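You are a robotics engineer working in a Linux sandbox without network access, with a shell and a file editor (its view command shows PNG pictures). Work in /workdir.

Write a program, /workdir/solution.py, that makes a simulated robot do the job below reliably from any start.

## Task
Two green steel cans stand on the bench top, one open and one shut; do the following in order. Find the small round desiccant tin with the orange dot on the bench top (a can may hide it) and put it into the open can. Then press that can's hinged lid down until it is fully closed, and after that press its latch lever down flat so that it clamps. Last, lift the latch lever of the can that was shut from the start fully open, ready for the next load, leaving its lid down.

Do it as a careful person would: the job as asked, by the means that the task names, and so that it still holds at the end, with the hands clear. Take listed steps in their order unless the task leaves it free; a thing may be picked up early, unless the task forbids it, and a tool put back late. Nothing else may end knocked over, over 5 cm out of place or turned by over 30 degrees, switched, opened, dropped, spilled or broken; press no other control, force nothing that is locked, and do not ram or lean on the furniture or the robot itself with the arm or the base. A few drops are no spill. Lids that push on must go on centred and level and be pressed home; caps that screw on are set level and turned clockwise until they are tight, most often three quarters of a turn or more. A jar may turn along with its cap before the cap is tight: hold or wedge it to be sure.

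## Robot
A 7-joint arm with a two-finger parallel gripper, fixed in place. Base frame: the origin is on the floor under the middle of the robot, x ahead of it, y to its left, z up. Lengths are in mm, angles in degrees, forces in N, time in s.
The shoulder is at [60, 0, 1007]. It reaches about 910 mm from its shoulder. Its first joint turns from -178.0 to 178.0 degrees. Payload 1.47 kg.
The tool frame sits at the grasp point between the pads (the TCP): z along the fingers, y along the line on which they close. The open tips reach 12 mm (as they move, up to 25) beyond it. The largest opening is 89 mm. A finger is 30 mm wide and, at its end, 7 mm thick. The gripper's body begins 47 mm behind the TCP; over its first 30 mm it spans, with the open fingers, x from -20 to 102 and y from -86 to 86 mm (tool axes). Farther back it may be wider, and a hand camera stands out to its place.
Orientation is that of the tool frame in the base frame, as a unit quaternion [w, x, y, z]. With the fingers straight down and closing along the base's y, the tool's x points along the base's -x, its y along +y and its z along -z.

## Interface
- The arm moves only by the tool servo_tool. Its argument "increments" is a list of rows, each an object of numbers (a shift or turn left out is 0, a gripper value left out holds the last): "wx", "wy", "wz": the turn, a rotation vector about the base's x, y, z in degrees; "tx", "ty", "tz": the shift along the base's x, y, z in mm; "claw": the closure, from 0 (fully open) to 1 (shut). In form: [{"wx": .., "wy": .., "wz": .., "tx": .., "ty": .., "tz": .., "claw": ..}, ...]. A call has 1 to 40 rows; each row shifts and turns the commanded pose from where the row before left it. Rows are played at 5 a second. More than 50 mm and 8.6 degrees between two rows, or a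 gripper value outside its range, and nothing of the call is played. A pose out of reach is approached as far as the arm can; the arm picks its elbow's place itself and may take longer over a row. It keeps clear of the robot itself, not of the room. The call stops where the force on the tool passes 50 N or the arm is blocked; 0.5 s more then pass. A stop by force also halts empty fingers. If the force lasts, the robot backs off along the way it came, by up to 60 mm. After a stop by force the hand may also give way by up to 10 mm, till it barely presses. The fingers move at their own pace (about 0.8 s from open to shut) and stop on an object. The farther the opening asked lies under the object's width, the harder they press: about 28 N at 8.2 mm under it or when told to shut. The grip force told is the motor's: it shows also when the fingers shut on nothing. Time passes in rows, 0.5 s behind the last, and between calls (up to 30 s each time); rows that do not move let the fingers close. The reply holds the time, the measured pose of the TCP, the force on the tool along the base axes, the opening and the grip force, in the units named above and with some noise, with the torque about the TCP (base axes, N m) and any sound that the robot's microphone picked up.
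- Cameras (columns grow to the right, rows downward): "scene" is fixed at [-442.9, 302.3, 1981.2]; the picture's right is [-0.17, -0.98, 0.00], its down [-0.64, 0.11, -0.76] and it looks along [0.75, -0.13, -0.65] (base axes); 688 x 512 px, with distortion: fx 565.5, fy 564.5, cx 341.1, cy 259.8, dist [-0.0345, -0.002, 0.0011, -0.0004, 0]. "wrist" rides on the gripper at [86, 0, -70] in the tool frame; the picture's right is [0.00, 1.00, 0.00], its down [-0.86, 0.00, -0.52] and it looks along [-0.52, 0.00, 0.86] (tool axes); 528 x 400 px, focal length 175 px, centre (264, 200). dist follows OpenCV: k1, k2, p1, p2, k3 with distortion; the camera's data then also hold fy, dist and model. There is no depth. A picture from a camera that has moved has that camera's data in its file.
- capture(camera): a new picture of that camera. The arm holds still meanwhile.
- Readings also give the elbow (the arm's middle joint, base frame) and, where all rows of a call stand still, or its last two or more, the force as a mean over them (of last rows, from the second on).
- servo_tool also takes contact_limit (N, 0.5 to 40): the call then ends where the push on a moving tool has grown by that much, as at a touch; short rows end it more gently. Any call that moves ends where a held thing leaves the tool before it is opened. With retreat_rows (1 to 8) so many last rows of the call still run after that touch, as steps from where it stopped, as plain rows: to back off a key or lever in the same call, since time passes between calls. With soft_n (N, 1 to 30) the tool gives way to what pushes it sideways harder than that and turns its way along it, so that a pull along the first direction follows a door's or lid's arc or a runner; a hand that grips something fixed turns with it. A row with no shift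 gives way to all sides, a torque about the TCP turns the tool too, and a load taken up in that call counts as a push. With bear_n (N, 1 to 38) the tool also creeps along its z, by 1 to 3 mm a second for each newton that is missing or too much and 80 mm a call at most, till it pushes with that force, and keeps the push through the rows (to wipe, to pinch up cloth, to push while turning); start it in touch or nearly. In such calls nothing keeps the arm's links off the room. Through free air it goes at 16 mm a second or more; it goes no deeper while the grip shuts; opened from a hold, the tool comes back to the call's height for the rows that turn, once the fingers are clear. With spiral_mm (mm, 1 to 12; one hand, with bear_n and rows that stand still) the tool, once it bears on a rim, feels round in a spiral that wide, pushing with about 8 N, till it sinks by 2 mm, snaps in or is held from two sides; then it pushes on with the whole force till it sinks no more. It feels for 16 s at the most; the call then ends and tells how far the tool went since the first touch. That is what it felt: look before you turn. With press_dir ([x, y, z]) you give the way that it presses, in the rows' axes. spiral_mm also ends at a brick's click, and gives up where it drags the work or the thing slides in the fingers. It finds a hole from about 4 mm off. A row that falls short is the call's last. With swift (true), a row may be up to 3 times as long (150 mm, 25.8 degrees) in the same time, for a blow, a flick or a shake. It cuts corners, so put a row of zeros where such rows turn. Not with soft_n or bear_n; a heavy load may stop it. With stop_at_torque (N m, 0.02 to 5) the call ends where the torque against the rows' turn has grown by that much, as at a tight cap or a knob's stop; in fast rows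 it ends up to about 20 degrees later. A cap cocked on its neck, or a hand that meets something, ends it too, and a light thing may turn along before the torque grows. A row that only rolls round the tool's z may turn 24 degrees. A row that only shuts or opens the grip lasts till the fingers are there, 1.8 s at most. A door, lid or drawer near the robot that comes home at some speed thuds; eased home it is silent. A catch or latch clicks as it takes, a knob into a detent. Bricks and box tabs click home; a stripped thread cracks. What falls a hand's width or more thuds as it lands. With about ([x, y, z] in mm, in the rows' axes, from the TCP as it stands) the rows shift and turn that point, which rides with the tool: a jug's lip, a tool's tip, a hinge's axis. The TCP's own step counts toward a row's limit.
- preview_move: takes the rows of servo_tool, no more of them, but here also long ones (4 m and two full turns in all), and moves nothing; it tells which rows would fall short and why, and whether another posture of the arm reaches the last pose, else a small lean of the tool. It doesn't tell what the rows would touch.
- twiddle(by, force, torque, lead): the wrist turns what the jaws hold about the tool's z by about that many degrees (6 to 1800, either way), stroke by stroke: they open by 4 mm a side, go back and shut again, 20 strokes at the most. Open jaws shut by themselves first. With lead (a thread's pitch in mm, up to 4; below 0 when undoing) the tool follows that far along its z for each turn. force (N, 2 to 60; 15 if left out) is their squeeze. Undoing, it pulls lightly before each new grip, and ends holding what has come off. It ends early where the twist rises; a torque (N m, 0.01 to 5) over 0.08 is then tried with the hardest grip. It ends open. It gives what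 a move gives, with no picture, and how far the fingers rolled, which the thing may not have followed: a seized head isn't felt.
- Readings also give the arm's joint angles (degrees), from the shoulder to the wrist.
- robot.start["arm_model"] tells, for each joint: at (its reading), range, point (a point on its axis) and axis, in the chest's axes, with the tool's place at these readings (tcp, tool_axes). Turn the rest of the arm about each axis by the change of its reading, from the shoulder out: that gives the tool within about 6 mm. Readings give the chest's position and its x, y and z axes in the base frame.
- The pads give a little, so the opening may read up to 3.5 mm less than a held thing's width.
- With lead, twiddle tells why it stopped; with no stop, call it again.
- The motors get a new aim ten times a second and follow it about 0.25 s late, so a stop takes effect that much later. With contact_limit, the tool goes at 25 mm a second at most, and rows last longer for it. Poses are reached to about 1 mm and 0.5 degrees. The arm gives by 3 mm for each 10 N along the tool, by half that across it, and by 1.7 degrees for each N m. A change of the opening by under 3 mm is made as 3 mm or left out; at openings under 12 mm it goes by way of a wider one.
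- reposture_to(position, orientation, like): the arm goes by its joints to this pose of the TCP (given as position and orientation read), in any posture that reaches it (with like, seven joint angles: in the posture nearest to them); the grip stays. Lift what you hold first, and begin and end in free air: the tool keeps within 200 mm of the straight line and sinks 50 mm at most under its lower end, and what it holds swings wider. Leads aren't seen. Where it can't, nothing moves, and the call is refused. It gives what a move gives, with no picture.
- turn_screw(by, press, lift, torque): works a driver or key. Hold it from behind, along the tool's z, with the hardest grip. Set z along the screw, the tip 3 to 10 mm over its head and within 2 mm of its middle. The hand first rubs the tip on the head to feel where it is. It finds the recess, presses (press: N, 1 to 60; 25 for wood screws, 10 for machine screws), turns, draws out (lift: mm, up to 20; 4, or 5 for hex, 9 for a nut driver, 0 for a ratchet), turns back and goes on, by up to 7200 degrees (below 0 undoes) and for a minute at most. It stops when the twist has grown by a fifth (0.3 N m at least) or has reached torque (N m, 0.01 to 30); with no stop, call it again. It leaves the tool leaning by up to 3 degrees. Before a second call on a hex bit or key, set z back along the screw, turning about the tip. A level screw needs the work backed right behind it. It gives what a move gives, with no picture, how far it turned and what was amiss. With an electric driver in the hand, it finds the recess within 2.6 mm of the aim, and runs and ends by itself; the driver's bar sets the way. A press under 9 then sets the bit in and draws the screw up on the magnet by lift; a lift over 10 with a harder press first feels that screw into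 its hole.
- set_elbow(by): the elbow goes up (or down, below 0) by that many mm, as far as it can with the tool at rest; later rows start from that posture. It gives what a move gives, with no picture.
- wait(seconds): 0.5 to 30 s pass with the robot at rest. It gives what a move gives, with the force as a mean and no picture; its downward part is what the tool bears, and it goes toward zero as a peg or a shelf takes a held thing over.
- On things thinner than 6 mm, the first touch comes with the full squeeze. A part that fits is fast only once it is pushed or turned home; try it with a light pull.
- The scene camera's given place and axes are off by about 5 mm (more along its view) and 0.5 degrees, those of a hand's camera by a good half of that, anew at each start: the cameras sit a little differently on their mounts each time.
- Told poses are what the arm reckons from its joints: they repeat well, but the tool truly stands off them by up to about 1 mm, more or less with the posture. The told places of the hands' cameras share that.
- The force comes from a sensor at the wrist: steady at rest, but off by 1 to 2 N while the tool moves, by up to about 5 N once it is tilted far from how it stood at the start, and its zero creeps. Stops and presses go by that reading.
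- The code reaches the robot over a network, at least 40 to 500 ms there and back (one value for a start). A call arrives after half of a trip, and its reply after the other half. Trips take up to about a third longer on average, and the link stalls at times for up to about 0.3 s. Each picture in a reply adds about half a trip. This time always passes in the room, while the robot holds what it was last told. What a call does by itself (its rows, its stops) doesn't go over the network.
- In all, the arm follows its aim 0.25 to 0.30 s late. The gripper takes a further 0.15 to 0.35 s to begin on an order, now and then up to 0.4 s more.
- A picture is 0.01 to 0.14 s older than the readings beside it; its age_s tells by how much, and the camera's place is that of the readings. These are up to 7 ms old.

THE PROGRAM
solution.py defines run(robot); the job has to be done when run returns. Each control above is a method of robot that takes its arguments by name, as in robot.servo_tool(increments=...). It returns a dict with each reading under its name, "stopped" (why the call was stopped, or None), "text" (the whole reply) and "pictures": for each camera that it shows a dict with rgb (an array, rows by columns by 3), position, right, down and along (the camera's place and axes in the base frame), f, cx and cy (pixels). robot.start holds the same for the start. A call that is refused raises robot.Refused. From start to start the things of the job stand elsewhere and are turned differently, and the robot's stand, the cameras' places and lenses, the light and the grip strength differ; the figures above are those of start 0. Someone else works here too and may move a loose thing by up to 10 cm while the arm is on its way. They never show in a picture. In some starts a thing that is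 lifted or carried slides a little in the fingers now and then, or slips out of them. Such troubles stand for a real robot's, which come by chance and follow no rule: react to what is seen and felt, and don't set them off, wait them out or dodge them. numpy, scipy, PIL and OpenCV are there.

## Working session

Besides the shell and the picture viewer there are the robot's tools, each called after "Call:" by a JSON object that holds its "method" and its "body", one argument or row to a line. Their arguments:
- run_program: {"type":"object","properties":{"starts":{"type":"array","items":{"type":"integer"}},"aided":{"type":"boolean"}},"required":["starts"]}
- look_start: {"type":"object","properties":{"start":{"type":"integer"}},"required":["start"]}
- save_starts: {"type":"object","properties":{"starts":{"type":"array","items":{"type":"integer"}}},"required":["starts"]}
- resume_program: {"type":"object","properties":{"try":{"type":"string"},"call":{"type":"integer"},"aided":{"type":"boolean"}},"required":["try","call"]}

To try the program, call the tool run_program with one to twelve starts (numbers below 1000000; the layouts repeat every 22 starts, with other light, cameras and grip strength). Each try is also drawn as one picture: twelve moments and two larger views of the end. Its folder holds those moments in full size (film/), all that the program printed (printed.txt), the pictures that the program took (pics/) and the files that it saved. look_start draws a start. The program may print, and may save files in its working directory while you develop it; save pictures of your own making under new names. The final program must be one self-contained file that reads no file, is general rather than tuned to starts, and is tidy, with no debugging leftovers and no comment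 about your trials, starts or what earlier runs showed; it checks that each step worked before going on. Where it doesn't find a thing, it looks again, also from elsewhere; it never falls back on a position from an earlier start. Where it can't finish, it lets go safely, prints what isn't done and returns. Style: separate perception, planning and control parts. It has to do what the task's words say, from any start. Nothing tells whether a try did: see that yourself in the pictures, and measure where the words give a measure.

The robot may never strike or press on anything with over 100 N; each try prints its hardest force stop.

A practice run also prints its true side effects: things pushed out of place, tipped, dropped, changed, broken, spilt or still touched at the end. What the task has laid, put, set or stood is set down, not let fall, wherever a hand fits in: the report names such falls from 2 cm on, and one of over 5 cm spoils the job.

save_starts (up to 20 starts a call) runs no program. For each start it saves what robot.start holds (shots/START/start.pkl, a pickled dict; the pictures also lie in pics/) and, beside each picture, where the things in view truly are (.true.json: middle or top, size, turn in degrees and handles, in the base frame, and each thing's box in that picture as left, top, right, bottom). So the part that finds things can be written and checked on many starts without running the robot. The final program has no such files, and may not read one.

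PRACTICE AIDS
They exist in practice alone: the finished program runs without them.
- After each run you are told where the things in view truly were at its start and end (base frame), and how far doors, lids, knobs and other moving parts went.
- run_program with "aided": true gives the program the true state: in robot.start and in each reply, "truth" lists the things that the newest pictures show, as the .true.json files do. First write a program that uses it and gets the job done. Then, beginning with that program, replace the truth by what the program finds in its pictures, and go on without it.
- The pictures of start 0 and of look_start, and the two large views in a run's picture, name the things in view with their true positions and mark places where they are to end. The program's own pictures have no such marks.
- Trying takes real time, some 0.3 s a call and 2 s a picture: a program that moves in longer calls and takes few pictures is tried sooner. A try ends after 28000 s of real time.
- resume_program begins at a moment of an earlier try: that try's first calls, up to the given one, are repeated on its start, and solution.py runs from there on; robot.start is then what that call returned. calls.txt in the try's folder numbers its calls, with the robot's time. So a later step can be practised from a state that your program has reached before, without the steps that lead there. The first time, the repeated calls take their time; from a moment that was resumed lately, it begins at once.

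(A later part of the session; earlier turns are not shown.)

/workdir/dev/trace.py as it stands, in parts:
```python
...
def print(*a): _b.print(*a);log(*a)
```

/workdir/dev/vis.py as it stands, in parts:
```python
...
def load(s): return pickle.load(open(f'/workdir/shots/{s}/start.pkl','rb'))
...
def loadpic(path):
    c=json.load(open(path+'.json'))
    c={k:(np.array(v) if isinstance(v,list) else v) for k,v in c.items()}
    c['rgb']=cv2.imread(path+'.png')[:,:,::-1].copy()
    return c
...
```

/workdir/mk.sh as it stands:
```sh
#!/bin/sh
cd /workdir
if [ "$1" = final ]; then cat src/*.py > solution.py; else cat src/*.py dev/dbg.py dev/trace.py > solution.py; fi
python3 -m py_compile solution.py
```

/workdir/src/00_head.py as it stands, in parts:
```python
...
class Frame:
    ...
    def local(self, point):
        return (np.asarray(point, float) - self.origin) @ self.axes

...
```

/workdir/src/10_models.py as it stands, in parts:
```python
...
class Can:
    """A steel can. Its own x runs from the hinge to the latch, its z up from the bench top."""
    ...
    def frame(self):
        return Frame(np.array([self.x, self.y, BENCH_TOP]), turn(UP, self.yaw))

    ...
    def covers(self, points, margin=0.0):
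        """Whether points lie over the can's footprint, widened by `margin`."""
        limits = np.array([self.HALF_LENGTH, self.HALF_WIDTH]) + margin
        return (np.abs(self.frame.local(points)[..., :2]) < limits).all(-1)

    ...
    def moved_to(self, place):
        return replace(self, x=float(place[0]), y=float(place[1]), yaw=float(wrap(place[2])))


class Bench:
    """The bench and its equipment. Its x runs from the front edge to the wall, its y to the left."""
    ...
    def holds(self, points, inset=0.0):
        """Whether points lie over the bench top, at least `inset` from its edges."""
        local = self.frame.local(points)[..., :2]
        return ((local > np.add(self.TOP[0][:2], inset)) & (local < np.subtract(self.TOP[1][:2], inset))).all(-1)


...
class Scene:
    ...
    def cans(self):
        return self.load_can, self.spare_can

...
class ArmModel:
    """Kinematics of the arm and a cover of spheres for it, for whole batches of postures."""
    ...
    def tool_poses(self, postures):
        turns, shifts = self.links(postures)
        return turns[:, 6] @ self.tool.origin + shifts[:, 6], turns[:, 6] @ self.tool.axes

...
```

```bash
cd /workdir; grep -B5 -A14 "could not be lifted" runs/040_start198/trace.txt | cut -c1-190; echo; grep -B2 "While" runs/037_start166/trace.txt | cut -c1-220; grep -c "route" runs/040_start198/trace.txt; grep "route\|plans 0" runs/040_*/trace.txt runs/037_*/trace.txt | grep -v 037_start174 | cut -c1-80
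```

```text
  adjust PickTin headi=-156 lean=12 room 22.8 score 71 [-4, 52, 38, 49, -29, 74, 0]
#27 servo t56 [765.5 174.2 975.6] F [-0.3  0.1 -0.1] op 72.0 0.0 q [-4, 52, 38, 48, -29, 74, 0]   []
#28 servo t60 [779.5 179.8 908.2] F [0.1 0.  0. ] op 72.0 0.0 q [-3, 57, 36, 50, -30, 67, 1]   []
#29 servo t62 [779.6 179.7 907.4] F [-0.2  0.2  0. ] op 51.6 27.4 q [-3, 57, 36, 50, -30, 67, 1]   []
#30 servo t64 [770.2 176.3 956.5] F [-0.1  0.3 -0.1] op 40.5 0.1 q [-3, 53, 36, 50, -28, 72, 0]  ['stopped in row 6: the held thing left the tool; the commande'] []
While putting the tin into the open can: the tin could not be lifted
#31 servo t67 [765.7 174.  975.7] F [-0.2  0.4 -0.7] op 0.0 17.4 q [-3, 52, 36, 49, -27, 74, 0]   []
  follow 1.9s  [437.  317.4  53.2] lid 103 +-1.2 [ 368.1  653.  -135.1] lid 0 +-1.3 cam [-0.5 -0.6  5.6]
  find_tin True [770.2 176.7 894. ]
  plans 220 0.2s PickTin headi=-162 lean=10 room 23.5 score 73 [-2, 52, 37, 48, -29, 76, 6]
#34 servo t73 [765.8 173.9 975.8] F [ 0.   0.2 -0.1] op 71.7 0.0 q [-3, 52, 36, 49, -27, 74, 0]   []
#35 repos t74 [757.9 172.5 976.2] F [-0.2  0.3  0. ] op 71.7 0.1 q [-1, 51, 34, 48, -27, 76, 5]  dq 3  []
  follow 1.9s  [437.  317.3  53.1] lid 103 +-1.2 [ 368.2  653.  -135.1] lid 0 +-1.3 cam [-0.6 -0.8  5.6]
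  find_tin True [770.3 176.9 894. ]
  adjust PickTin headi=-162 lean=10 room 18.7 score 73 [-1, 51, 34, 48, -27, 76, 5]
#38 servo t78 [758.1 172.4 976.1] F [-0.2  0.3 -0.2] op 71.7 0.1 q [-1, 51, 34, 48, -27, 76, 5]   []
#39 servo t82 [769.8 176.6 907.2] F [-0.2  0.1  0.1] op 71.7 0.0 q [-2, 55, 32, 52, -28, 68, 6]   []
#40 servo t84 [769.7 176.4 907.3] F [-0.2  0.2 -0.1] op 51.9 26.2 q [-2, 55, 32, 52, -28, 68, 6]   []
#41 servo t86 [761.1 173.7 955.4] F [-0.2  0.3 -0.6] op 51.9 26.8 q [-1, 52, 33, 50, -26, 73, 5]   []
  plans 104 0.3s PlaceTin along=33 end=0 side=1 slant=29 pitch=6 room 9.0 score 56 [-104, -53, 82, 48, 61, 124, 114]

  plans 410 0.4s PlaceTin along=4 end=180 side=-1 slant=29 pitch=-13 room 9.0 score 64 [-45, 16, 73, 80, -4, 102, -91]
#28 repos t66 [ 825.7 -115.6 1143.6] F [-0.6 -4.7  2.3] op 16.8 2.3 q [-30, 42, 40, 53, -28, 53, -43]  dq 17 like [-40.8, 35.3, 45.7, 57.6, -21.4, 45.5, -60.3] to [804.6, -161.8, 1228.2] [0.201, 0.801, 0.423, 0.3728] ['h
While putting the tin into the open can: the arm was stopped on its way: the held thing left the tool; the commanded pose is now the measured one
--
#38 servo t85 [ 845.9 -123.   909.2] F [-0.6 -0.3  0.4] op 52.1 27.7 q [-22, 60, 29, 49, -26, 52, 1]   []
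#39 servo t87 [ 829.5 -122.9  944.6] F [-0.6 -0.3  0.5] op 28.7 1.9 q [-25, 53, 29, 55, -24, 52, 2]  ['stopped in row 5: the held thing left the tool; the commande'] []
While putting the tin into the open can: the tin could not be lifted
--
  plans 360 0.3s PlaceTin along=2 end=180 side=-1 slant=29 pitch=-13 room 8.9 score 63 [-49, 19, 80, 81, -8, 101, -89]
#51 repos t112 [ 749.2 -134.5 1356.9] F [ 5.  -3.8 -8.7] op 9.1 2.4 q [-35, 20, 34, 59, -16, 47, -3]  dq 14 like [-42.8, 5.2, 41.4, 59.3, -11.2, 44.1, -5.2] to [658.9, -70.1, 1517.6] [0.1064, 0.8042, 0.0238, 0.5843] ['he
While putting the tin into the open can: the arm was stopped on its way: the held thing left the tool; the commanded pose is now the measured one
0
runs/040_start174/trace.txt:  route 4 2.0s
runs/040_start195/trace.txt:  route 4 2.5s
runs/040_start196/trace.txt:  route 3 2.1s
runs/037_start170/trace.txt:  route None 0.8s
runs/037_start170/trace.txt:  route None 0.8s
runs/037_start170/trace.txt:  route None 0.8s
runs/037_start170/trace.txt:  route None 0.9s
runs/037_start172/trace.txt:  route 5 2.3s
```

```bash
cd /workdir; cat tmp/carry.py; cat > tmp/t13.py <<'EOF'
exec(open('dev/lib.py').read())
import os,re
tot=np.zeros(6);n=0
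for run in sorted(os.listdir('runs')):
    if run[:3] not in('029','031','034','037','040') or run=='037_start174': continue
    R,st=pickle.load(open(f'runs/{run}/rec.pkl','rb'))
    st['pictures']={'wrist':vis.loadpic(sorted(glob.glob(f'/workdir/runs/{run}/pics/*_wrist.png'))[0][:-4])};m=ArmModel(st)
    r=R[2];cans=[Can(*c).moved_to(r['state'][3*i:3*i+3]) for i,c in enumerate(r['shapes'])];b=Bench(cans[1])
    L=[]
    for l in open(f'runs/{run}/trace.txt'):
        g=re.search(r'^#\d+ (\w+) t(\d+).* op ([\d.-]+) ([\d.-]+) q \[([^\]]*)\]',l)
        if g: L.append((g.group(1),int(g.group(2)),float(g.group(3)),float(g.group(4)),np.array(list(map(float,g.group(5).split(','))))))
    w=np.zeros(6);top=0
    for a,c in zip(L,L[1:]):
        if 47<a[2]<54.5 and a[3]>4 and np.abs(a[4]-c[4]).max()>2:
            P=m.tool_poses(np.linspace(a[4],c[4],20))[0];dt=(c[1]-a[1])/20;top=max(top,P[:,2].max())
            loc=b.frame.local(P)[:,:2]
            fix=np.zeros(20,bool)
            for lo,hi in Bench.TRAYS+Bench.FIXTURES[4:9]: fix|=((loc>np.array(lo[:2])-15)&(loc<np.array(hi[:2])+15)).all(1)
            w+=dt*np.array([20,(~b.holds(P,20)).sum(),fix.sum(),cans[1].covers(P,15).sum(),cans[0].covers(P,-20).sum(),(cans[0].covers(P,30)&~cans[0].covers(P,-20)).sum()])
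    tot+=w;n+=1
    if w[1:4].sum()>1: print(run[4:],int(run.split('start')[1])%22,w.round(1),'top %.0f'%top)
print(n,'total/off/fixtures/spare/in/near',(tot/n).round(2))
EOF
python3 tmp/t13.py
```

```text
exec(open('/workdir/dev/lib.py').read())
def scenes():
    for s in range(22):
        T=full_truth(s)
        if s==3: T['open']=Can(473.8,-284.4,-59.3,103,70);T['shut']=Can(670,200,180)
        if 'tin' not in T or 'shut' not in T:
            import re
            print(s,'missing',T.keys());continue
        st=vis.load(s);m=ArmModel(st)
        yield s,st,m,Scene(Bench(T['shut']),T['open'],T['shut'],np.r_[T['tin'][:2],894.])
def stats(m,sc,q0,route,axis):
    Q=np.vstack([np.linspace(a,b,20) for a,b in zip([q0]+route,route)]);P,A=m.tool_poses(Q)
    tilt=np.degrees(np.arccos(np.clip((A@axis)[:,2],-1,1)))
    over=np.isfinite(np.array([first_hits(p,-UP[None],sc.bench.boxes()[1:4]+sc.bench.boxes()[5:]+sc.spare_can.boxes())[0] for p in P]))
    return 'n %d zmax %.0f tilt %.0f (end %.0f) len %.0f over %.2f inset %s'%(len(route),P[:,2].max(),tilt.max(),tilt[-1],np.linalg.norm(np.diff(P,axis=0),axis=1).sum(),over.mean(),[i for i in(0,30,60,90,120) if sc.bench.holds(P,i).all()][-1:])
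if __name__=='__main__':
  for s,st,m,sc in scenes():
    pl=Planner(m);q=np.array(st['joint angles'])
    p=pl.plans(q,PickTin(sc))[0];_,_,Q=pl.follow([p.posture],[p.stroke.waypoints(p.variant)]);axis=p.poses['lift'][0].axes[2]
    g=pl.plans(Q[0],PlaceTin(sc,axis))[0];t=time.time()
    r=pl.route(Q[0],g.posture,Obstacles(sc.boxes()),52,lambda Q:sc.bench.holds(m.tool_poses(Q)[0],30))
    print(s,'lean %.0f'%p.variant.lean,'%.1fs'%(time.time()-t),r and stats(m,sc,Q[0],r,axis),flush=True)
start170 16 [25.   6.8  0.   0.   8.7  1.6] top 1567
51 total/off/fixtures/spare/in/near [22.   0.1  0.   0.  13.5  1. ]
```

```bash
cd /workdir; grep -B4 -A16 -m1 "route None" runs/037_start170/trace.txt | cut -c1-150; grep find_tin runs/037_start170/trace.txt
```

```text
#31 servo t56 [ 707.2 -137.7  907. ] F [0.2 0.3 0.2] op 72.4 0.0 q [127, -51, -122, 77, -32, 64, -48]   []
#32 servo t58 [ 707.6 -137.7  907.4] F [0.  0.8 0.4] op 52.1 25.7 q [127, -51, -122, 77, -32, 65, -47]   []
#33 servo t60 [ 699.7 -147.7  956.4] F [ 0.1  0.4 -0.4] op 52.1 25.5 q [126, -48, -121, 74, -29, 70, -49]   []
  plans 361 0.4s PlaceTin along=37 end=180 side=1 slant=29 pitch=-3 room 9.0 score 68 [144, -30, -105, 70, -27, 99, -94]
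  route None 0.8s
  route None 0.8s
  route None 0.8s
  route None 0.9s
#34 repos t67 [ 762.5 -314.5 1226. ] F [ 0.1  0.7 -0.4] op 52.1 25.7 q [123, -41, -119, 57, -45, 48, -81]  dq 4  []
#35 repos t69 [ 652.9 -365.  1548.6] F [-1.   0.5 -0.6] op 52.1 25.9 q [121, -32, -123, 41, -56, 23, -114]  dq 2  []
#36 repos t71 [ 688.6   77.  1553.4] F [-0.9  0.3 -0.6] op 52.1 25.6 q [135, -15, -113, 61, -34, 23, -85]  dq 1  []
#37 repos t73 [ 706.5  111.2 1310.5] F [-0.2  0.3 -0.9] op 52.1 26.3 q [139, -23, -108, 65, -32, 62, -89]  dq 2  []
#38 repos t75 [ 578.4  137.2 1137.1] F [-0.2 -0.2 -0.5] op 52.1 25.7 q [144, -32, -103, 69, -29, 100, -93]  dq 2  []
  follow 1.3s  [579.4 114.4  96.1] lid 103 +-0.7 [ 368.3  579.8 -135. ] lid 0 +-1.8 cam [ 1.1 -0.9 -3.8]
  adjust PlaceTin along=41 end=180 side=1 slant=29 pitch=-4 room 9.0 score 71 [143, -31, -102, 70, -28, 99, -93]
#41 servo t78 [ 577.1  138.7 1137. ] F [-0.1  0.1 -0.6] op 52.1 26.4 q [143, -31, -102, 70, -28, 99, -93]   []
#42 servo t86 [576.  151.4 937.5] F [ 0.1  0.3 -0.5] op 52.1 25.6 q [134, -37, -104, 103, -35, 69, -86]   []
#43 servo t89 [576.1 152.7 915.7] F [ 0.   0.3 -0.5] op 52.1 26.3 q [135, -39, -106, 105, -37, 67, -85]  ['stopped in row 10: the force on the tool ch
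#44 servo t90 [576.1 152.7 915.9] F [ 0.   0.3 -0.4] op 57.7 0.1 q [135, -39, -106, 104, -37, 67, -85]   []
#45 servo t96 [ 576.   138.1 1137.8] F [-0.3  0.2 -1. ] op 57.7 0.1 q [142, -32, -100, 70, -29, 100, -92]   []
  follow 1.4s  [579.2 114.5  96.1] lid 103 +-0.7 [ 368.2  579.8 -134.9] lid 0 +-1.9 cam [ 1.2 -0.9 -3.8]
  find_tin True [702.8 -75.  894. ]
  find_tin True [702.9 -74.2 894. ]
  find_tin True [ 708.  -137.9  894. ]
  find_tin True [ 708.1 -137.6  894. ]
  find_tin True [579.2 149.2 894. ]
```

```bash
cd /workdir; ./mk.sh final; wc -l solution.py; awk 'length>120' solution.py; python3 -m pyflakes solution.py 2>&1 | head; grep -n -i "open(\|pickle\|truth\|log(\|debug\|trial\|layout\|start [0-9]\|runs\|todo\|earlier" solution.py; grep -n "#" solution.py | grep -v "=====" ; cat src/26_tin.py; md5sum solution.py; cp solution.py tmp/final_v1.py
```

```text
2067 solution.py
python3.13: No module named pyflakes
42:    """Tool orientation whose z runs along `fingers` and whose x leans to `camera_side`."""
108:    """A steel can. Its own x runs from the hinge to the latch, its z up from the bench top."""
127:        """At the hinge; x runs along the lid, z out of its top."""
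194:    """The bench and its equipment. Its x runs from the front edge to the wall, its y to the left."""
555:    def pairs(self, earlier):
556:        """Readings of the views as (score, can, shut can or None); the `earlier` pairs compete as well."""
561:        readings = [(first, second)] + earlier
666:    runs, offsets = pixels[:, -1] - pixels[:, 0], np.arange(-8, 8.1, 0.5)
667:    across = unit(runs + 1e-9)[:, None, None, ::-1] * [1, -1]
674:    return float((matches - 0.35) @ np.minimum(np.linalg.norm(runs, axis=1) / 10, 1))
803:    slope_x, slope_y = np.gradient(np.log(total) + 5 * warmth, step)
855:        earlier = [self.scene.cans] if self.tracker else []
857:                    for score, can, shut in CanSearch(views).pairs(earlier)]
23:# Geometry
98:# Models of the things, the workplace and the robot
103:LOAD, SPARE = 0, 1  # the can that takes the tin, and the can that stands shut
198:        ((-45, -900, -260), (800, 800, -40)),      # drawers and their handles
199:        ((380, -435, 0), (528, -257, 335)),        # metal frame
200:        ((640, -350, 0), (750, -190, 25)),         # mat with samples
201:        ((620, -900, 0), (800, -440, 420)),        # control panel
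202:        ((260, 190, 0), (700, 500, 125)),          # scale
203:        ((620, -80, 0), (800, 800, 420)),          # things along the wall
204:        ((800, -1500, -880), (1000, 1500, 1500)),  # wall
205:        ((380, -1500, -880), (800, -920, 420)),    # conveyor
247:    # (link, end, end, radius), with all joints at zero and measured from the shoulder
257:    # (centre, radius) in the tool frame: flange, gripper body, side box, camera stalk and camera
366:# Perception
578:GLARE = 0.42  # pixels by which a light background eats into a dark outline
893:            near = np.linalg.norm(found.frame.origin - can.frame.origin) < 25  # may be a neighbour's edge
958:        least_detail = 0.36 if self.tin_may_be_upturned else 0.17  # pixels to the mm
967:# Planning
1528:        beyond = 4 if can.lever > 10 else 2  # the angle of a lever that is partly open is less certain
1610:# Control
1723:# The job
1770:    # ---------------------------------------------------------------------------- looking and going
1832:    # ---------------------------------------------------------------------------- the steps
def level_picture(view, centre, span, step):
    """A view redrawn on the level plane through `centre`. Returns the plane's points and their colours."""
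    offsets = np.arange(-span, span + 1, step)
    plane = centre + np.stack(np.broadcast_arrays(offsets[:, None], offsets[None], 0.0), -1)
    pixels = view.project(plane).astype(np.float32)
    return plane, cv2.remap(view.rgb, pixels[..., 0], pixels[..., 1], cv2.INTER_LINEAR)


def ring_offsets(radius, count):
    angles = np.linspace(0, 2 * np.pi, count, endpoint=False)
    return radius * np.column_stack([np.cos(angles), np.sin(angles)])


def find_dots(view, centre, span):
    """Orange dots in a ring of grey, as (strength, place), on the level plane through `centre`."""
    step = 2.0
    plane, colours = level_picture(view, centre, span, step)
    red, green, blue = cv2.split(cv2.GaussianBlur(colours, (0, 0), 2.5 / step))
    total = red + green + blue + 0.1
    warmth, redness = (red - blue) / total, (red - green) / total
    dots = []
    for peak in np.argwhere((warmth == ndimage.maximum_filter(warmth, 9)) & (warmth > 0.06) & (red - blue > 0.04)):
        here, ring = tuple(peak), (peak + ring_offsets(21 / step, 12))[:, ::-1]
        ring_warmth = sample(warmth, ring)
        rise, unevenness = warmth[here] - np.median(ring_warmth), np.ptp(ring_warmth)
        if rise < 0.08 or unevenness > 0.4 * rise or abs(np.median(ring_warmth)) > 0.07:
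            continue
        hue = (redness[here] - np.median(sample(redness, ring))) / rise
        near = tuple(slice(max(k - 8, 0), k + 9) for k in peak)
        share = np.clip(5 * (warmth[near] - warmth[here]) / rise + 3, 0, 1)
        diameter = 2 * step * np.sqrt(share.sum() / np.pi)
        if 0.33 < hue < 0.8 and 11 < diameter < 26 and np.median(sample(total, ring)) > 0.45 * total[here]:
            dots.append((float(rise - 2 * unevenness), np.average(plane[near].reshape(-1, 3), 0, share.ravel())))
    return dots


def find_discs(view, centre, span):
    """Plain grey discs of the tin's size, as (strength, place): an upturned tin shows no dot.

    The tin is lighter or warmer than its ground, so that the tone rises towards its middle all round its edge.
    """
    step, ways = 2.0, ring_offsets(1.0, 32).astype(np.float32)
    plane, colours = level_picture(view, centre, span, step)
    red, green, blue = cv2.split(cv2.GaussianBlur(colours, (0, 0), 2.0 / step))
    total = red + green + blue + 0.15
    warmth = (red - blue) / total
    slope_x, slope_y = np.gradient(np.log(total) + 5 * warmth, step)
    steepness = np.hypot(slope_x, slope_y) + 0.0015
    roundness = np.zeros_like(total)
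    for x, y in ways:
        facing = np.maximum(-(x * slope_x + y * slope_y) - 2.5 * np.abs(x * slope_y - y * slope_x), 0) / steepness
        for radius, weight in ((TIN_RADIUS, 1), (TIN_RADIUS - 8, -0.5), (TIN_RADIUS + 9, -0.5)):
            shift = np.c_[np.eye(2), np.array([y, x]) * -radius / step]
            roundness += weight / len(ways) * cv2.warpAffine(facing, shift, facing.shape[::-1])
    discs = []
    for peak in np.argwhere((roundness == ndimage.maximum_filter(roundness, 15)) & (roundness > 0.31)):
        here, near = tuple(peak), tuple(slice(max(k - 3, 0), k + 4) for k in peak)
        share = np.maximum(roundness[near] - 0.8 * roundness[here], 0)
        if abs(np.median(sample(warmth, (peak + ways * 20 / step)[:, ::-1]))) < 0.07:
            discs.append((float(roundness[here]), np.average(plane[near].reshape(-1, 3), 0, share.ravel())))
    return discs


f8bb8a80d1bc4eb98ffea8c2ca5f83c2  solution.py
```

Call:
{"method": "run_program", "body": {
  "starts": [1000,1001,1002,1003,1004,1005,1006,1007,1008,1009,1010]
}}

```text
start 1000: the program ran to its end; ended at 190 s after 93 calls; force stops 0; side effects: none; picture: runs/041_start1000/film.png
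truly, at the start (base frame, mm): orange-dot desiccant tin middle [526.0, -494.0, 887.0], turned -110.0 degrees; waiting unmarked steel can top [465.0, -58.0, 883.0], turned 161.0 degrees; can lid middle [527.0, 122.0, 1209.0], turned to 103.0 degrees (shut 0.0, open 103.0); can latch middle [537.0, 152.0, 1401.0], turned to 70.0 degrees (shut 0.0, open 70.0); can latch middle [510.0, 200.0, 1022.0], turned to -0.0 degrees (shut 0.0, open 70.0); waiting unmarked steel can middle [464.0, -62.0, 971.0], turned 161.0 degrees; can lid middle [668.0, 200.0, 1066.0], turned to -0.0 degrees (shut 0.0, open 103.0)
truly, at the end (base frame, mm): can lid middle [464.0, -60.0, 1066.0], turned to -0.0 degrees (shut 0.0, open 103.0); can latch middle [413.0, -209.0, 1022.0], turned to -0.0 degrees (shut 0.0, open 70.0); can latch middle [474.0, 200.0, 1054.0], turned to 70.0 degrees (shut 0.0, open 70.0); can lid middle [669.0, 200.0, 1066.0], turned to -0.0 degrees (shut 0.0, open 103.0); lot 2210 steel can middle [666.0, 200.0, 971.0], turned 90.0 degrees; waiting unmarked steel can middle [463.0, -62.0, 971.0], turned 161.0 degrees
truly, parts that move: can lid turns from 0 (shut) to 103 (open) degrees: 103 at the start, -0 to 103 on the way, -0 at the end; can latch turns from 0 (shut) to 70 (open) degrees: 70 at the start, 70 to 70 on the way, 70 at the end; can latch turns from 0 (shut) to 70 (open) degrees: -0 at the start, -0 to 70 on the way, 70 at the end; can lid turns from 0 (shut) to 103 (open) degrees: -0 at the start, -0 to 0.3 on the way, -0 at the end; can lid turns from 0 (shut) to 103 (open) degrees: 103 at the start, -0 to 103 on the way, -0 at the end; bench scale tare button slides from 0 (shut) to 2 (open) mm: -0 at the start, -0 to -0 on the way, -0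 at the end; reset button slides from 0 (shut) to 4 (open) mm: -0 at the start, -0 to -0 on the way, -0 at the end; tray belt start button slides from 0 (shut) to 4 (open) mm: -0 at the start, -0 to -0 on the way, -0 at the end
The job is done.

start 1001: the program ran to its end; ended at 207 s after 92 calls; force stops 0; side effects: none; picture: runs/041_start1001/film.png
truly, at the start (base frame, mm): orange-dot desiccant tin middle [667.0, -129.0, 887.0], turned 36.0 degrees; can lid middle [454.0, 93.0, 1209.0], turned to 103.0 degrees (shut 0.0, open 103.0); can latch middle [461.0, 62.0, 1401.0], turned to 70.0 degrees (shut 0.0, open 70.0); can latch middle [220.0, 502.0, 1022.0], turned to -0.0 degrees (shut 0.0, open 70.0); waiting unmarked steel can middle [409.0, 283.0, 971.0], turned 13.0 degrees
truly, at the end (base frame, mm): can lid middle [412.0, 279.0, 1066.0], turned to -0.0 degrees (shut 0.0, open 103.0); can latch middle [377.0, 433.0, 1022.0], turned to -0.0 degrees (shut 0.0, open 70.0); can latch middle [192.0, 478.0, 1054.0], turned to 70.0 degrees (shut 0.0, open 70.0); can lid middle [330.0, 615.0, 1066.0], turned to -0.0 degrees (shut 0.0, open 103.0); lot 2210 steel can middle [328.0, 613.0, 971.0], turned 135.0 degrees; waiting unmarked steel can middle [411.0, 281.0, 971.0], turned 13.0 degrees; bench scale tare button middle [100.0, 835.0, 944.0], slid to -0.0 (shut 0.0, open 2.0)
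truly, parts that move: can lid turns from 0 (shut) to 103 (open) degrees: 103 at the start, 103 to 103 on the way, 103 at the end; can latch turns from 0 (shut) to 70 (open) degrees: 70 at the start, 70 to 70 on the way, 70 at the end; can latch turns from 0 (shut) to 70 (open) degrees: -0 at the start, -0 to -0 on the way, -0 at the end; can lid turns from 0 (shut) to 103 (open) degrees: 103 at the start, 6.5 to 103 on the way, 6.5 at the end; can lid turns from 0 (shut) to 103 (open) degrees: -0 at the start, -0 to -0 on the way, -0 at the end; right bench drawer slides from 0 (shut) to 360 (open) mm: 0 at the start, 0 to 0 on the way, 0 at the end; can latch turns from 0 (shut) to 70 (open) degrees: 69.1 at the start, 69.1 to 69.1 on the way, 69.1 at the end; can lid turns from 0 (shut) to 103 (open) degrees: -0 at the start, -0 to -0 on the way, -0 at the end
The job is done.

start 1002: the program ran to its end; ended at 191 s after 97 calls; force stops 0; side effects: none; picture: runs/041_start1002/film.png
truly, at the start (base frame, mm): orange-dot desiccant tin middle [842.0, 32.0, 887.0], turned 40.0 degrees; waiting unmarked steel can top [446.0, 189.0, 883.0], turned 58.0 degrees; can lid middle [608.0, 88.0, 1209.0], turned to 103.0 degrees (shut 0.0, open 103.0); can latch middle [635.0, 71.0, 1401.0], turned to 70.0 degrees (shut 0.0, open 70.0); can latch middle [255.0, 467.0, 1022.0], turned to -0.0 degrees (shut 0.0, open 70.0); waiting unmarked steel can middle [442.0, 191.0, 971.0], turned 58.0 degrees
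truly, at the end (base frame, mm): can lid middle [445.0, 190.0, 1066.0], turned to -0.0 degrees (shut 0.0, open 103.0); can latch middle [311.0, 273.0, 1022.0], turned to -0.0 degrees (shut 0.0, open 70.0); can latch middle [229.0, 439.0, 1054.0], turned to 69.8 degrees (shut 0.0, open 70.0); can lid middle [366.0, 578.0, 1066.0], turned to -0.0 degrees (shut 0.0, open 103.0); lot 2210 steel can middle [364.0, 576.0, 971.0], turned 135.0 degrees; waiting unmarked steel can middle [442.0, 191.0, 971.0], turned 58.0 degrees; bench scale tare button middle [135.0, 800.0, 944.0], slid to -0.0 (shut 0.0, open 2.0)
truly, parts that move: can lid turns from 0 (shut) to 103 (open) degrees: 103 at the start, -0 to 103 on the way, -0 at the end; can latch turns from 0 (shut) to 70 (open) degrees: 70 at the start, 70 to 70 on the way, 70 at the end; can latch turns from 0 (shut) to 70 (open) degrees: -0 at the start, -0 to -0 on the way, 0 at the end; can lid turns from 0 (shut) to 103 (open) degrees: 103 at the start, -0 to 103 on the way, -0 at the end; can lid turns from 0 (shut) to 103 (open) degrees: -0 at the start, -0 to -0 on the way, -0 at the end; bench scale tare button slides from 0 (shut) to 2 (open) mm: -0 at the start, -0 to -0 on the way, -0 at the end; right bench drawer slides from 0 (shut) to 360 (open) mm: 0 at the start, 0 to 0 on the way, 0 at the end; can latch turns from 0 (shut) to 70 (open) degrees: 68.9 at the start, 68.9 to 68.9 on the way, 68.9 at the end
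The job is done.

start 1003: the program ran to its end; ended at 200 s after 95 calls; force stops 0; side effects: none; picture: runs/041_start1003/film.png
truly, at the start (base frame, mm): orange-dot desiccant tin middle [727.0, -16.0, 887.0], turned -131.0 degrees; waiting unmarked steel can top [522.0, 209.0, 883.0], turned -153.0 degrees; can lid middle [437.0, 380.0, 1209.0], turned to 103.0 degrees (shut 0.0, open 103.0); can latch middle [422.0, 408.0, 1401.0], turned to 70.0 degrees (shut 0.0, open 70.0); can latch middle [255.0, 467.0, 1022.0], turned to -0.0 degrees (shut 0.0, open 70.0); waiting unmarked steel can middle [524.0, 205.0, 971.0], turned -153.0 degrees
truly, at the end (base frame, mm): can lid middle [523.0, 208.0, 1066.0], turned to -0.0 degrees (shut 0.0, open 103.0); can latch middle [593.0, 67.0, 1022.0], turned to -0.0 degrees (shut 0.0, open 70.0); can latch middle [228.0, 440.0, 1053.0], turned to 69.5 degrees (shut 0.0, open 70.0); can lid middle [366.0, 578.0, 1066.0], turned to -0.0 degrees (shut 0.0, open 103.0); lot 2210 steel can middle [364.0, 576.0, 971.0], turned 135.0 degrees; waiting unmarked steel can middle [524.0, 205.0, 971.0], turned -153.0 degrees
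truly, parts that move: can lid turns from 0 (shut) to 103 (open) degrees: 103 at the start, -0 to 103 on the way, -0 at the end; can latch turns from 0 (shut) to 70 (open) degrees: 70 at the start, 70 to 70 on the way, 70 at the end; can latch turns from 0 (shut) to 70 (open) degrees: -0 at the start, -0 to 69.8 on the way, 69.5 at the end; can lid turns from 0 (shut) to 103 (open) degrees: 103 at the start, -0 to 103 on the way, -0 at the end; can lid turns from 0 (shut) to 103 (open) degrees: -0 at the start, -0 to -0 on the way, -0 at the end; reset button slides from 0 (shut) to 4 (open) mm: -0 at the start, -0 to -0 on the way, -0 at the end; right bench drawer slides from 0 (shut) to 360 (open) mm: 0 at the start, 0 to 0 on the way, 0 at the end; can latch turns from 0 (shut) to 70 (open) degrees: 69 at the start, 69 to 69 on the way, 69 at the end
The job is done.

start 1004: the program ran to its end; ended at 186 s after 99 calls; force stops 0; side effects: none; picture: runs/041_start1004/film.png
truly, at the start (base frame, mm): orange-dot desiccant tin middle [629.0, -66.0, 887.0], turned 66.0 degrees; waiting unmarked steel can top [370.0, 233.0, 883.0], turned 160.0 degrees; can lid middle [434.0, 412.0, 1209.0], turned to 103.0 degrees (shut 0.0, open 103.0); can latch middle [445.0, 442.0, 1401.0], turned to 70.0 degrees (shut 0.0, open 70.0); can latch middle [184.0, 467.0, 1022.0], turned to -0.0 degrees (shut 0.0, open 70.0); waiting unmarked steel can middle [368.0, 228.0, 971.0], turned 160.0 degrees
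truly, at the end (base frame, mm): can lid middle [369.0, 231.0, 1066.0], turned to -0.0 degrees (shut 0.0, open 103.0); can latch middle [316.0, 83.0, 1022.0], turned to -0.0 degrees (shut 0.0, open 70.0); can latch middle [158.0, 442.0, 1054.0], turned to 70.0 degrees (shut 0.0, open 70.0); can lid middle [296.0, 579.0, 1066.0], turned to -0.0 degrees (shut 0.0, open 103.0); lot 2210 steel can middle [294.0, 577.0, 971.0], turned 135.0 degrees; waiting unmarked steel can middle [368.0, 228.0, 971.0], turned 160.0 degrees
truly, parts that move: can lid turns from 0 (shut) to 103 (open) degrees: 103 at the start, -0 to 103 on the way, -0 at the end; can latch turns from 0 (shut) to 70 (open) degrees: 70 at the start, 70 to 70 on the way, 70 at the end; can latch turns from 0 (shut) to 70 (open) degrees: -0 at the start, -0 to -0 on the way, -0 at the end; can lid turns from 0 (shut) to 103 (open) degrees: 103 at the start, -0 to 103 on the way, -0 at the end; can lid turns from 0 (shut) to 103 (open) degrees: -0 at the start, -0 to 0.6 on the way, -0 at the end; right bench drawer slides from 0 (shut) to 360 (open) mm: 0 at the start, 0 to 0 on the way, 0 at the end; can latch turns from 0 (shut) to 70 (open) degrees: 70 at the start, 70 to 70 on the way, 70 at the end; can latch turns from 0 (shut) to 70 (open) degrees: 69.4 at the start, 69.4 to 69.4 on the way, 69.4 at the end
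The job is done.

start 1005: the program ran to its end; ended at 207 s after 100 calls; force stops 0; side effects: none; picture: runs/041_start1005/film.png
truly, at the start (base frame, mm): orange-dot desiccant tin middle [808.0, -44.0, 887.0], turned 105.0 degrees; can lid middle [550.0, 153.0, 1209.0], turned to 103.0 degrees (shut 0.0, open 103.0); can latch middle [578.0, 139.0, 1401.0], turned to 70.0 degrees (shut 0.0, open 70.0); can latch middle [184.0, 467.0, 1022.0], turned to -0.0 degrees (shut 0.0, open 70.0); waiting unmarked steel can middle [376.0, 240.0, 971.0], turned 63.0 degrees
truly, at the end (base frame, mm): can lid middle [378.0, 238.0, 1066.0], turned to -0.0 degrees (shut 0.0, open 103.0); can latch middle [236.0, 308.0, 1022.0], turned to -0.0 degrees (shut 0.0, open 70.0); can latch middle [159.0, 440.0, 1054.0], turned to 70.0 degrees (shut 0.0, open 70.0); can lid middle [296.0, 578.0, 1066.0], turned to -0.0 degrees (shut 0.0, open 103.0); lot 2210 steel can middle [294.0, 576.0, 971.0], turned 135.0 degrees; waiting unmarked steel can middle [375.0, 239.0, 971.0], turned 64.0 degrees
truly, parts that move: can lid turns from 0 (shut) to 103 (open) degrees: 103 at the start, -0 to 103 on the way, -0 at the end; can latch turns from 0 (shut) to 70 (open) degrees: 70 at the start, 70 to 70 on the way, 70 at the end; can latch turns from 0 (shut) to 70 (open) degrees: -0 at the start, -0 to -0 on the way, -0 at the end; can lid turns from 0 (shut) to 103 (open) degrees: 103 at the start, -0 to 103 on the way, -0 at the end; can lid turns from 0 (shut) to 103 (open) degrees: -0 at the start, -0 to -0 on the way, -0 at the end; right bench drawer slides from 0 (shut) to 360 (open) mm: 0 at the start, 0 to 0 on the way, 0 at the end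; can latch turns from 0 (shut) to 70 (open) degrees: 68.5 at the start, 68.5 to 68.5 on the way, 68.5 at the end; can latch turns from 0 (shut) to 70 (open) degrees: 45.7 at the start, -0 to 45.7 on the way, -0 at the end
The job is done.

start 1006: the program ran to its end; ended at 220 s after 116 calls; force stops 0; side effects: none; picture: runs/041_start1006/film.png
truly, at the start (base frame, mm): orange-dot desiccant tin middle [704.0, -74.0, 887.0], turned 116.0 degrees; waiting unmarked steel can top [580.0, 115.0, 883.0], turned 6.0 degrees; can lid middle [600.0, -75.0, 1209.0], turned to 103.0 degrees (shut 0.0, open 103.0); can latch middle [604.0, -106.0, 1401.0], turned to 70.0 degrees (shut 0.0, open 70.0); can latch middle [255.0, 467.0, 1022.0], turned to -0.0 degrees (shut 0.0, open 70.0); waiting unmarked steel can middle [579.0, 119.0, 971.0], turned 6.0 degrees
truly, at the end (base frame, mm): can lid middle [580.0, 116.0, 1066.0], turned to -0.0 degrees (shut 0.0, open 103.0); can latch middle [563.0, 273.0, 1022.0], turned to -0.0 degrees (shut 0.0, open 70.0); can latch middle [229.0, 441.0, 1054.0], turned to 70.0 degrees (shut 0.0, open 70.0); can lid middle [366.0, 579.0, 1066.0], turned to -0.0 degrees (shut 0.0, open 103.0); lot 2210 steel can middle [364.0, 577.0, 971.0], turned 135.0 degrees
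truly, parts that move: can lid turns from 0 (shut) to 103 (open) degrees: 103 at the start, -0 to 103 on the way, -0 at the end; can latch turns from 0 (shut) to 70 (open) degrees: 70 at the start, 70 to 70 on the way, 70 at the end; can latch turns from 0 (shut) to 70 (open) degrees: -0 at the start, -0 to 70 on the way, 70 at the end; can lid turns from 0 (shut) to 103 (open) degrees: 103 at the start, -0 to 103 on the way, -0 at the end; can lid turns from 0 (shut) to 103 (open) degrees: -0 at the start, -0 to 0.2 on the way, -0 at the end; bench scale tare button slides from 0 (shut) to 2 (open) mm: -0 at the start, -0 to -0 on the way, -0 at the end; right bench drawer slides from 0 (shut) to 360 (open) mm: 0 at the start, 0 to 0 on the way, 0 at the end; can latch turns from 0 (shut) to 70 (open) degrees: 68.7 at the start, 68.7 to 68.7 on the way, 68.7 at the end
While putting the tin into the open can: the fingers missed the tin
The job is done.

start 1007: the program ran to its end; ended at 215 s after 104 calls; force stops 0; side effects: none; picture: runs/041_start1007/film.png
truly, at the start (base frame, mm): orange-dot desiccant tin middle [687.0, 117.0, 887.0], turned -163.0 degrees; waiting unmarked steel can top [464.0, 206.0, 883.0], turned -176.0 degrees; can lid middle [452.0, 397.0, 1209.0], turned to 103.0 degrees (shut 0.0, open 103.0); can latch middle [450.0, 428.0, 1401.0], turned to 70.0 degrees (shut 0.0, open 70.0); can latch middle [220.0, 502.0, 1022.0], turned to -0.0 degrees (shut 0.0, open 70.0); waiting unmarked steel can middle [464.0, 202.0, 971.0], turned -176.0 degrees
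truly, at the end (base frame, mm): can lid middle [464.0, 205.0, 1066.0], turned to -0.0 degrees (shut 0.0, open 103.0); can latch middle [474.0, 47.0, 1022.0], turned to -0.0 degrees (shut 0.0, open 70.0); can latch middle [193.0, 477.0, 1053.0], turned to 69.6 degrees (shut 0.0, open 70.0); can lid middle [331.0, 614.0, 1066.0], turned to -0.0 degrees (shut 0.0, open 103.0); lot 2210 steel can middle [329.0, 612.0, 971.0], turned 135.0 degrees; waiting unmarked steel can middle [464.0, 202.0, 971.0], turned -176.0 degrees
truly, parts that move: can lid turns from 0 (shut) to 103 (open) degrees: 103 at the start, -0 to 103 on the way, -0 at the end; can latch turns from 0 (shut) to 70 (open) degrees: 70 at the start, 70 to 70 on the way, 70 at the end; can latch turns from 0 (shut) to 70 (open) degrees: -0 at the start, -0 to 0.1 on the way, 0.1 at the end; can lid turns from 0 (shut) to 103 (open) degrees: 103 at the start, -0 to 103 on the way, -0 at the end; can lid turns from 0 (shut) to 103 (open) degrees: -0 at the start, -0 to 0.4 on the way, -0 at the end; right bench drawer slides from 0 (shut) to 360 (open) mm: 0 at the start, 0 to 0 on the way, 0 at the end; can latch turns from 0 (shut) to 70 (open) degrees: 70 at the start, 70 to 70 on the way, 70 at the end; can latch turns from 0 (shut) to 70 (open) degrees: 68.7 at the start, 68.7 to 68.7 on the way, 68.7 at the end
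While putting the tin into the open can: the fingers missed the tin
The job is done.

start 1008: the program ran to its end; ended at 188 s after 97 calls; force stops 0; side effects: none; picture: runs/041_start1008/film.png
truly, at the start (base frame, mm): orange-dot desiccant tin middle [773.0, -21.0, 887.0], turned -115.0 degrees; waiting unmarked steel can top [440.0, 317.0, 883.0], turned -48.0 degrees; can lid middle [298.0, 190.0, 1209.0], turned to 103.0 degrees (shut 0.0, open 103.0); can latch middle [274.0, 169.0, 1401.0], turned to 70.0 degrees (shut 0.0, open 70.0); can latch middle [326.0, 467.0, 1022.0], turned to -0.0 degrees (shut 0.0, open 70.0); waiting unmarked steel can middle [443.0, 320.0, 971.0], turned -48.0 degrees
truly, at the end (base frame, mm): can lid middle [443.0, 317.0, 1066.0], turned to -0.0 degrees (shut 0.0, open 103.0); can latch middle [562.0, 420.0, 1022.0], turned to -0.0 degrees (shut 0.0, open 70.0); can latch middle [300.0, 440.0, 1054.0], turned to 69.7 degrees (shut 0.0, open 70.0); can lid middle [437.0, 578.0, 1066.0], turned to -0.0 degrees (shut 0.0, open 103.0); waiting unmarked steel can middle [445.0, 318.0, 971.0], turned -49.0 degrees; lot 2210 steel can middle [435.0, 576.0, 971.0], turned 135.0 degrees
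truly, parts that move: can lid turns from 0 (shut) to 103 (open) degrees: 103 at the start, -0 to 103 on the way, -0 at the end; can latch turns from 0 (shut) to 70 (open) degrees: 70 at the start, 70 to 70 on the way, 70 at the end; can latch turns from 0 (shut) to 70 (open) degrees: -0 at the start, -0 to 70 on the way, 69.7 at the end; can lid turns from 0 (shut) to 103 (open) degrees: 103 at the start, -0 to 103 on the way, -0 at the end; can lid turns from 0 (shut) to 103 (open) degrees: -0 at the start, -0 to -0 on the way, -0 at the end; can latch turns from 0 (shut) to 70 (open) degrees: -0 at the start, -0 to -0 on the way, -0 at the end; bench scale tare button slides from 0 (shut) to 2 (open) mm: -0 at the start, -0 to -0 on the way, -0 at the end; right bench drawer slides from 0 (shut) to 360 (open) mm: 0 at the start, 0 to 0 on the way, 0 at the end
The job is done.

start 1009: the program ran to its end; ended at 138 s after 71 calls; force stops 0; side effects: desiccant was dropped, not set down; orange-dot desiccant tin was let fall 55 cm into its place; picture: runs/041_start1009/film.png
truly, at the start (base frame, mm): orange-dot desiccant tin middle [832.0, -124.0, 887.0], turned -57.0 degrees; can lid middle [570.0, 40.0, 1209.0], turned to 103.0 degrees (shut 0.0, open 103.0); can latch middle [575.0, 9.0, 1401.0], turned to 70.0 degrees (shut 0.0, open 70.0); can latch middle [290.0, 502.0, 1022.0], turned to -0.0 degrees (shut 0.0, open 70.0); waiting unmarked steel can middle [533.0, 231.0, 971.0], turned 11.0 degrees
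truly, at the end (base frame, mm): orange-dot desiccant tin middle [681.0, 323.0, 904.0], turned 159.0 degrees; can lid middle [570.0, 40.0, 1209.0], turned to 103.0 degrees (shut 0.0, open 103.0); can latch middle [576.0, 9.0, 1401.0], turned to 70.0 degrees (shut 0.0, open 70.0); can latch middle [290.0, 502.0, 1022.0], turned to -0.0 degrees (shut 0.0, open 70.0); brass cartridge middle [666.0, 383.0, 897.0], turned 48.0 degrees; brass cartridge middle [697.0, 414.0, 897.0], turned 48.0 degrees; brass cartridge middle [681.0, 399.0, 897.0], turned 48.0 degrees; brass cartridge middle [712.0, 429.0, 897.0], turned 48.0 degrees; brass cartridge middle [727.0, 444.0, 897.0], turned 48.0 degrees; waiting unmarked steel can middle [533.0, 231.0, 971.0], turned 11.0 degrees; full wooden tray middle [743.0, 460.0, 897.0], turned -45.0 degrees; brass cartridge middle [743.0, 460.0, 897.0], turned 48.0 degrees; brass cartridge middle [758.0, 475.0, 897.0], turned 48.0 degrees; brass cartridge middle [865.0, 215.0, 893.0], turned 48.0 degrees; metal frame middle [743.0, 460.0, 1045.0], turned -45.0 degrees; brass cartridge middle [773.0, 490.0, 897.0], turned 48.0 degrees
truly, parts that move: can lid turns from 0 (shut) to 103 (open) degrees: 103 at the start, 103 to 103 on the way, 103 at the end; can latch turns from 0 (shut) to 70 (open) degrees: 70 at the start, 70 to 70 on the way, 70 at the end; can latch turns from 0 (shut) to 70 (open) degrees: -0 at the start, -0 to -0 on the way, -0 at the end; can lid turns from 0 (shut) to 103 (open) degrees: 103 at the start, 103 to 103 on the way, 103 at the end; can lid turns from 0 (shut) to 103 (open) degrees: -0 at the start, -0 to -0 on the way, -0 at the end; right bench drawer slides from 0 (shut) to 360 (open) mm: 0 at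 the start, 0 to 0 on the way, 0 at the end; reset button slides from 0 (shut) to 4 (open) mm: -0 at the start, -0 to -0 on the way, -0 at the end
While putting the tin into the open can: the arm was stopped on its way: the held thing left the tool; the commanded pose is now the measured one
While putting the tin into the open can: no way was found for the arm
While putting the tin into the open can: no way was found for the arm
While putting the tin into the open can: no way was found for the arm
While putting the tin into the open can: no way was found for the arm
While putting the tin into the open can: no way was found for the arm
While putting the tin into the open can: no way was found for the arm
While putting the tin into the open can: no way was found for the arm
While putting the tin into the open can: no way was found for the arm
While putting the tin into the open can: no way was found for the arm
While putting the tin into the open can: no way was found for the arm
While putting the tin into the open can: no way was found for the arm
While putting the tin into the open can: no way was found for the arm
While putting the tin into the open can: no way was found for the arm
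While putting the tin into the open can: no way was found for the arm
While putting the tin into the open can: no way was found for the arm
Not done: putting the tin into the open can; closing that can's lid; clamping its latch; lifting the other can's latch lever

start 1010: the program ran to its end; ended at 228 s after 117 calls; force stops 0; side effects: none; picture: runs/041_start1010/film.png
truly, at the start (base frame, mm): orange-dot desiccant tin middle [699.0, -141.0, 887.0], turned -68.0 degrees; can lid middle [342.0, 279.0, 1209.0], turned to 103.0 degrees (shut 0.0, open 103.0); can latch middle [315.0, 296.0, 1401.0], turned to 70.0 degrees (shut 0.0, open 70.0); can latch middle [326.0, 396.0, 1022.0], turned to -0.0 degrees (shut 0.0, open 70.0); waiting unmarked steel can middle [505.0, 172.0, 971.0], turned -123.0 degrees
truly, at the end (base frame, mm): can lid middle [502.0, 173.0, 1066.0], turned to -0.0 degrees (shut 0.0, open 103.0); can latch middle [634.0, 86.0, 1022.0], turned to -0.0 degrees (shut 0.0, open 70.0); can latch middle [299.0, 370.0, 1054.0], turned to 70.0 degrees (shut 0.0, open 70.0); can lid middle [437.0, 508.0, 1066.0], turned to -0.0 degrees (shut 0.0, open 103.0); lot 2210 steel can middle [435.0, 506.0, 971.0], turned 135.0 degrees; waiting unmarked steel can middle [504.0, 172.0, 971.0], turned -123.0 degrees
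truly, parts that move: can lid turns from 0 (shut) to 103 (open) degrees: 103 at the start, -0 to 103 on the way, -0 at the end; can latch turns from 0 (shut) to 70 (open) degrees: 70 at the start, 70 to 70 on the way, 70 at the end; can latch turns from 0 (shut) to 70 (open) degrees: -0 at the start, -0 to 70 on the way, 70 at the end; can lid turns from 0 (shut) to 103 (open) degrees: 103 at the start, -0 to 103 on the way, -0 at the end; can lid turns from 0 (shut) to 103 (open) degrees: -0 at the start, -0 to 0.3 on the way, -0 at the end; right bench drawer slides from 0 (shut) to 360 (open) mm: 0 at the start, 0 to 0 on the way, 0 at the end; can latch turns from 0 (shut) to 70 (open) degrees: 68.3 at the start, 68.3 to 68.3 on the way, 68.3 at the end; can latch turns from 0 (shut) to 70 (open) degrees: 46.9 at the start, -0 to 46.9 on the way, -0 at the end
While putting the tin into the open can: the fingers met something over the tin
The job is done.
```

View /workdir/runs/041_start1009/film.png

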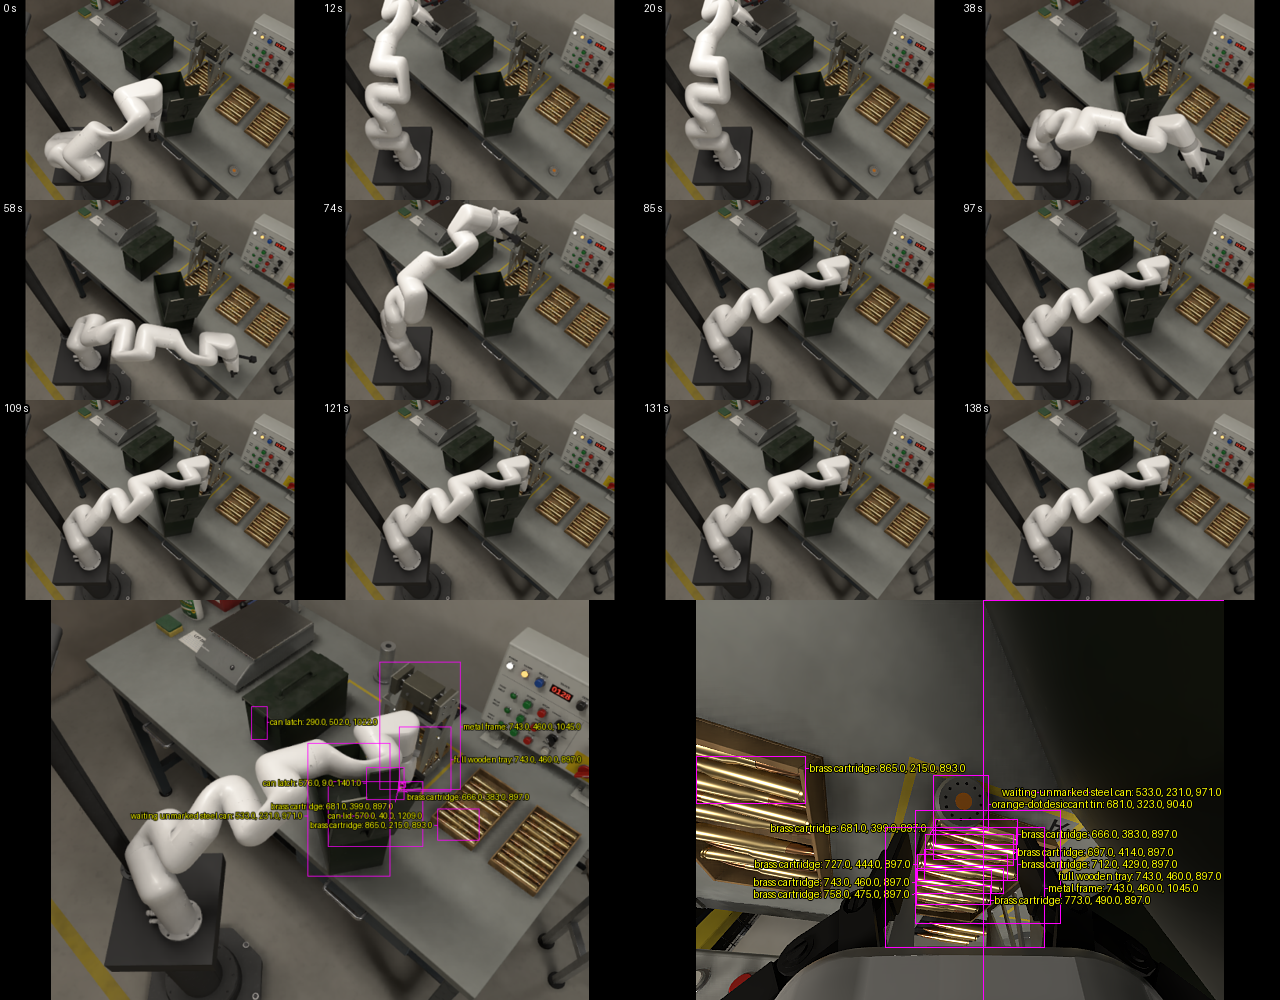

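```bash
cd /workdir; sed -n 14,45p runs/041_start1009/calls.txt | tr '\n' ';'; ls runs/041_start1009/pics | grep -v json | tr '\n' ' ' | cut -c1-600; ls runs/041_start1009/ runs/041_start1009/film
```

```text
14 32.8 s reposture_to;15 34.8 s reposture_to;16 36.0 s reposture_to;17 37.9 s reposture_to;18 39.1 s reposture_to;19 40.4 s reposture_to;20 42.3 s reposture_to;21 42.6 s capture;22 42.9 s capture;23 46.5 s servo_tool;24 50.1 s servo_tool;25 52.3 s servo_tool;26 54.3 s servo_tool;27 60.7 s reposture_to;28 63.3 s reposture_to;29 65.4 s reposture_to;30 66.8 s reposture_to;31 67.0 s capture;32 67.4 s capture;33 73.7 s servo_tool;34 74.9 s reposture_to;35 76.0 s reposture_to;36 78.0 s reposture_to;37 79.9 s reposture_to;38 81.0 s reposture_to;39 82.9 s reposture_to;40 84.2 s reposture_to;41 84.4 s capture;42 84.8 s capture;43 88.2 s capture;44 88.6 s capture;45 92.4 s capture;000_scene.png 000_wrist.png 004_wrist.png 005_scene.png 007_wrist.png 009_scene.png 010_wrist.png 012_scene.png 027_wrist.png 028_scene.png 041_wrist.png 042_scene.png 053_wrist.png 054_scene.png 055_wrist.png 056_scene.png 057_wrist.png 058_scene.png 059_wrist.png 060_scene.png 061_wrist.png 062_scene.png 063_wrist.png 064_scene.png 065_wrist.png 066_scene.png 067_wrist.png 068_scene.png 069_wrist.png 070_scene.png 071_wrist.png 072_scene.png 073_wrist.png 074_scene.png 075_wrist.png 076_scene.png 077_wrist.png 078_scene.png 079_wrist.png 080_scene.png 081_wrist.png 082_scene.png 
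runs/041_start1009/:
calls.txt
film
film.png
pics
printed.txt
solution.py

runs/041_start1009/film:
00_0s.png
01_12s.png
02_20s.png
03_38s.png
04_58s.png
05_74s.png
06_85s.png
07_97s.png
08_109s.png
09_121s.png
10_131s.png
11_138s.png
```

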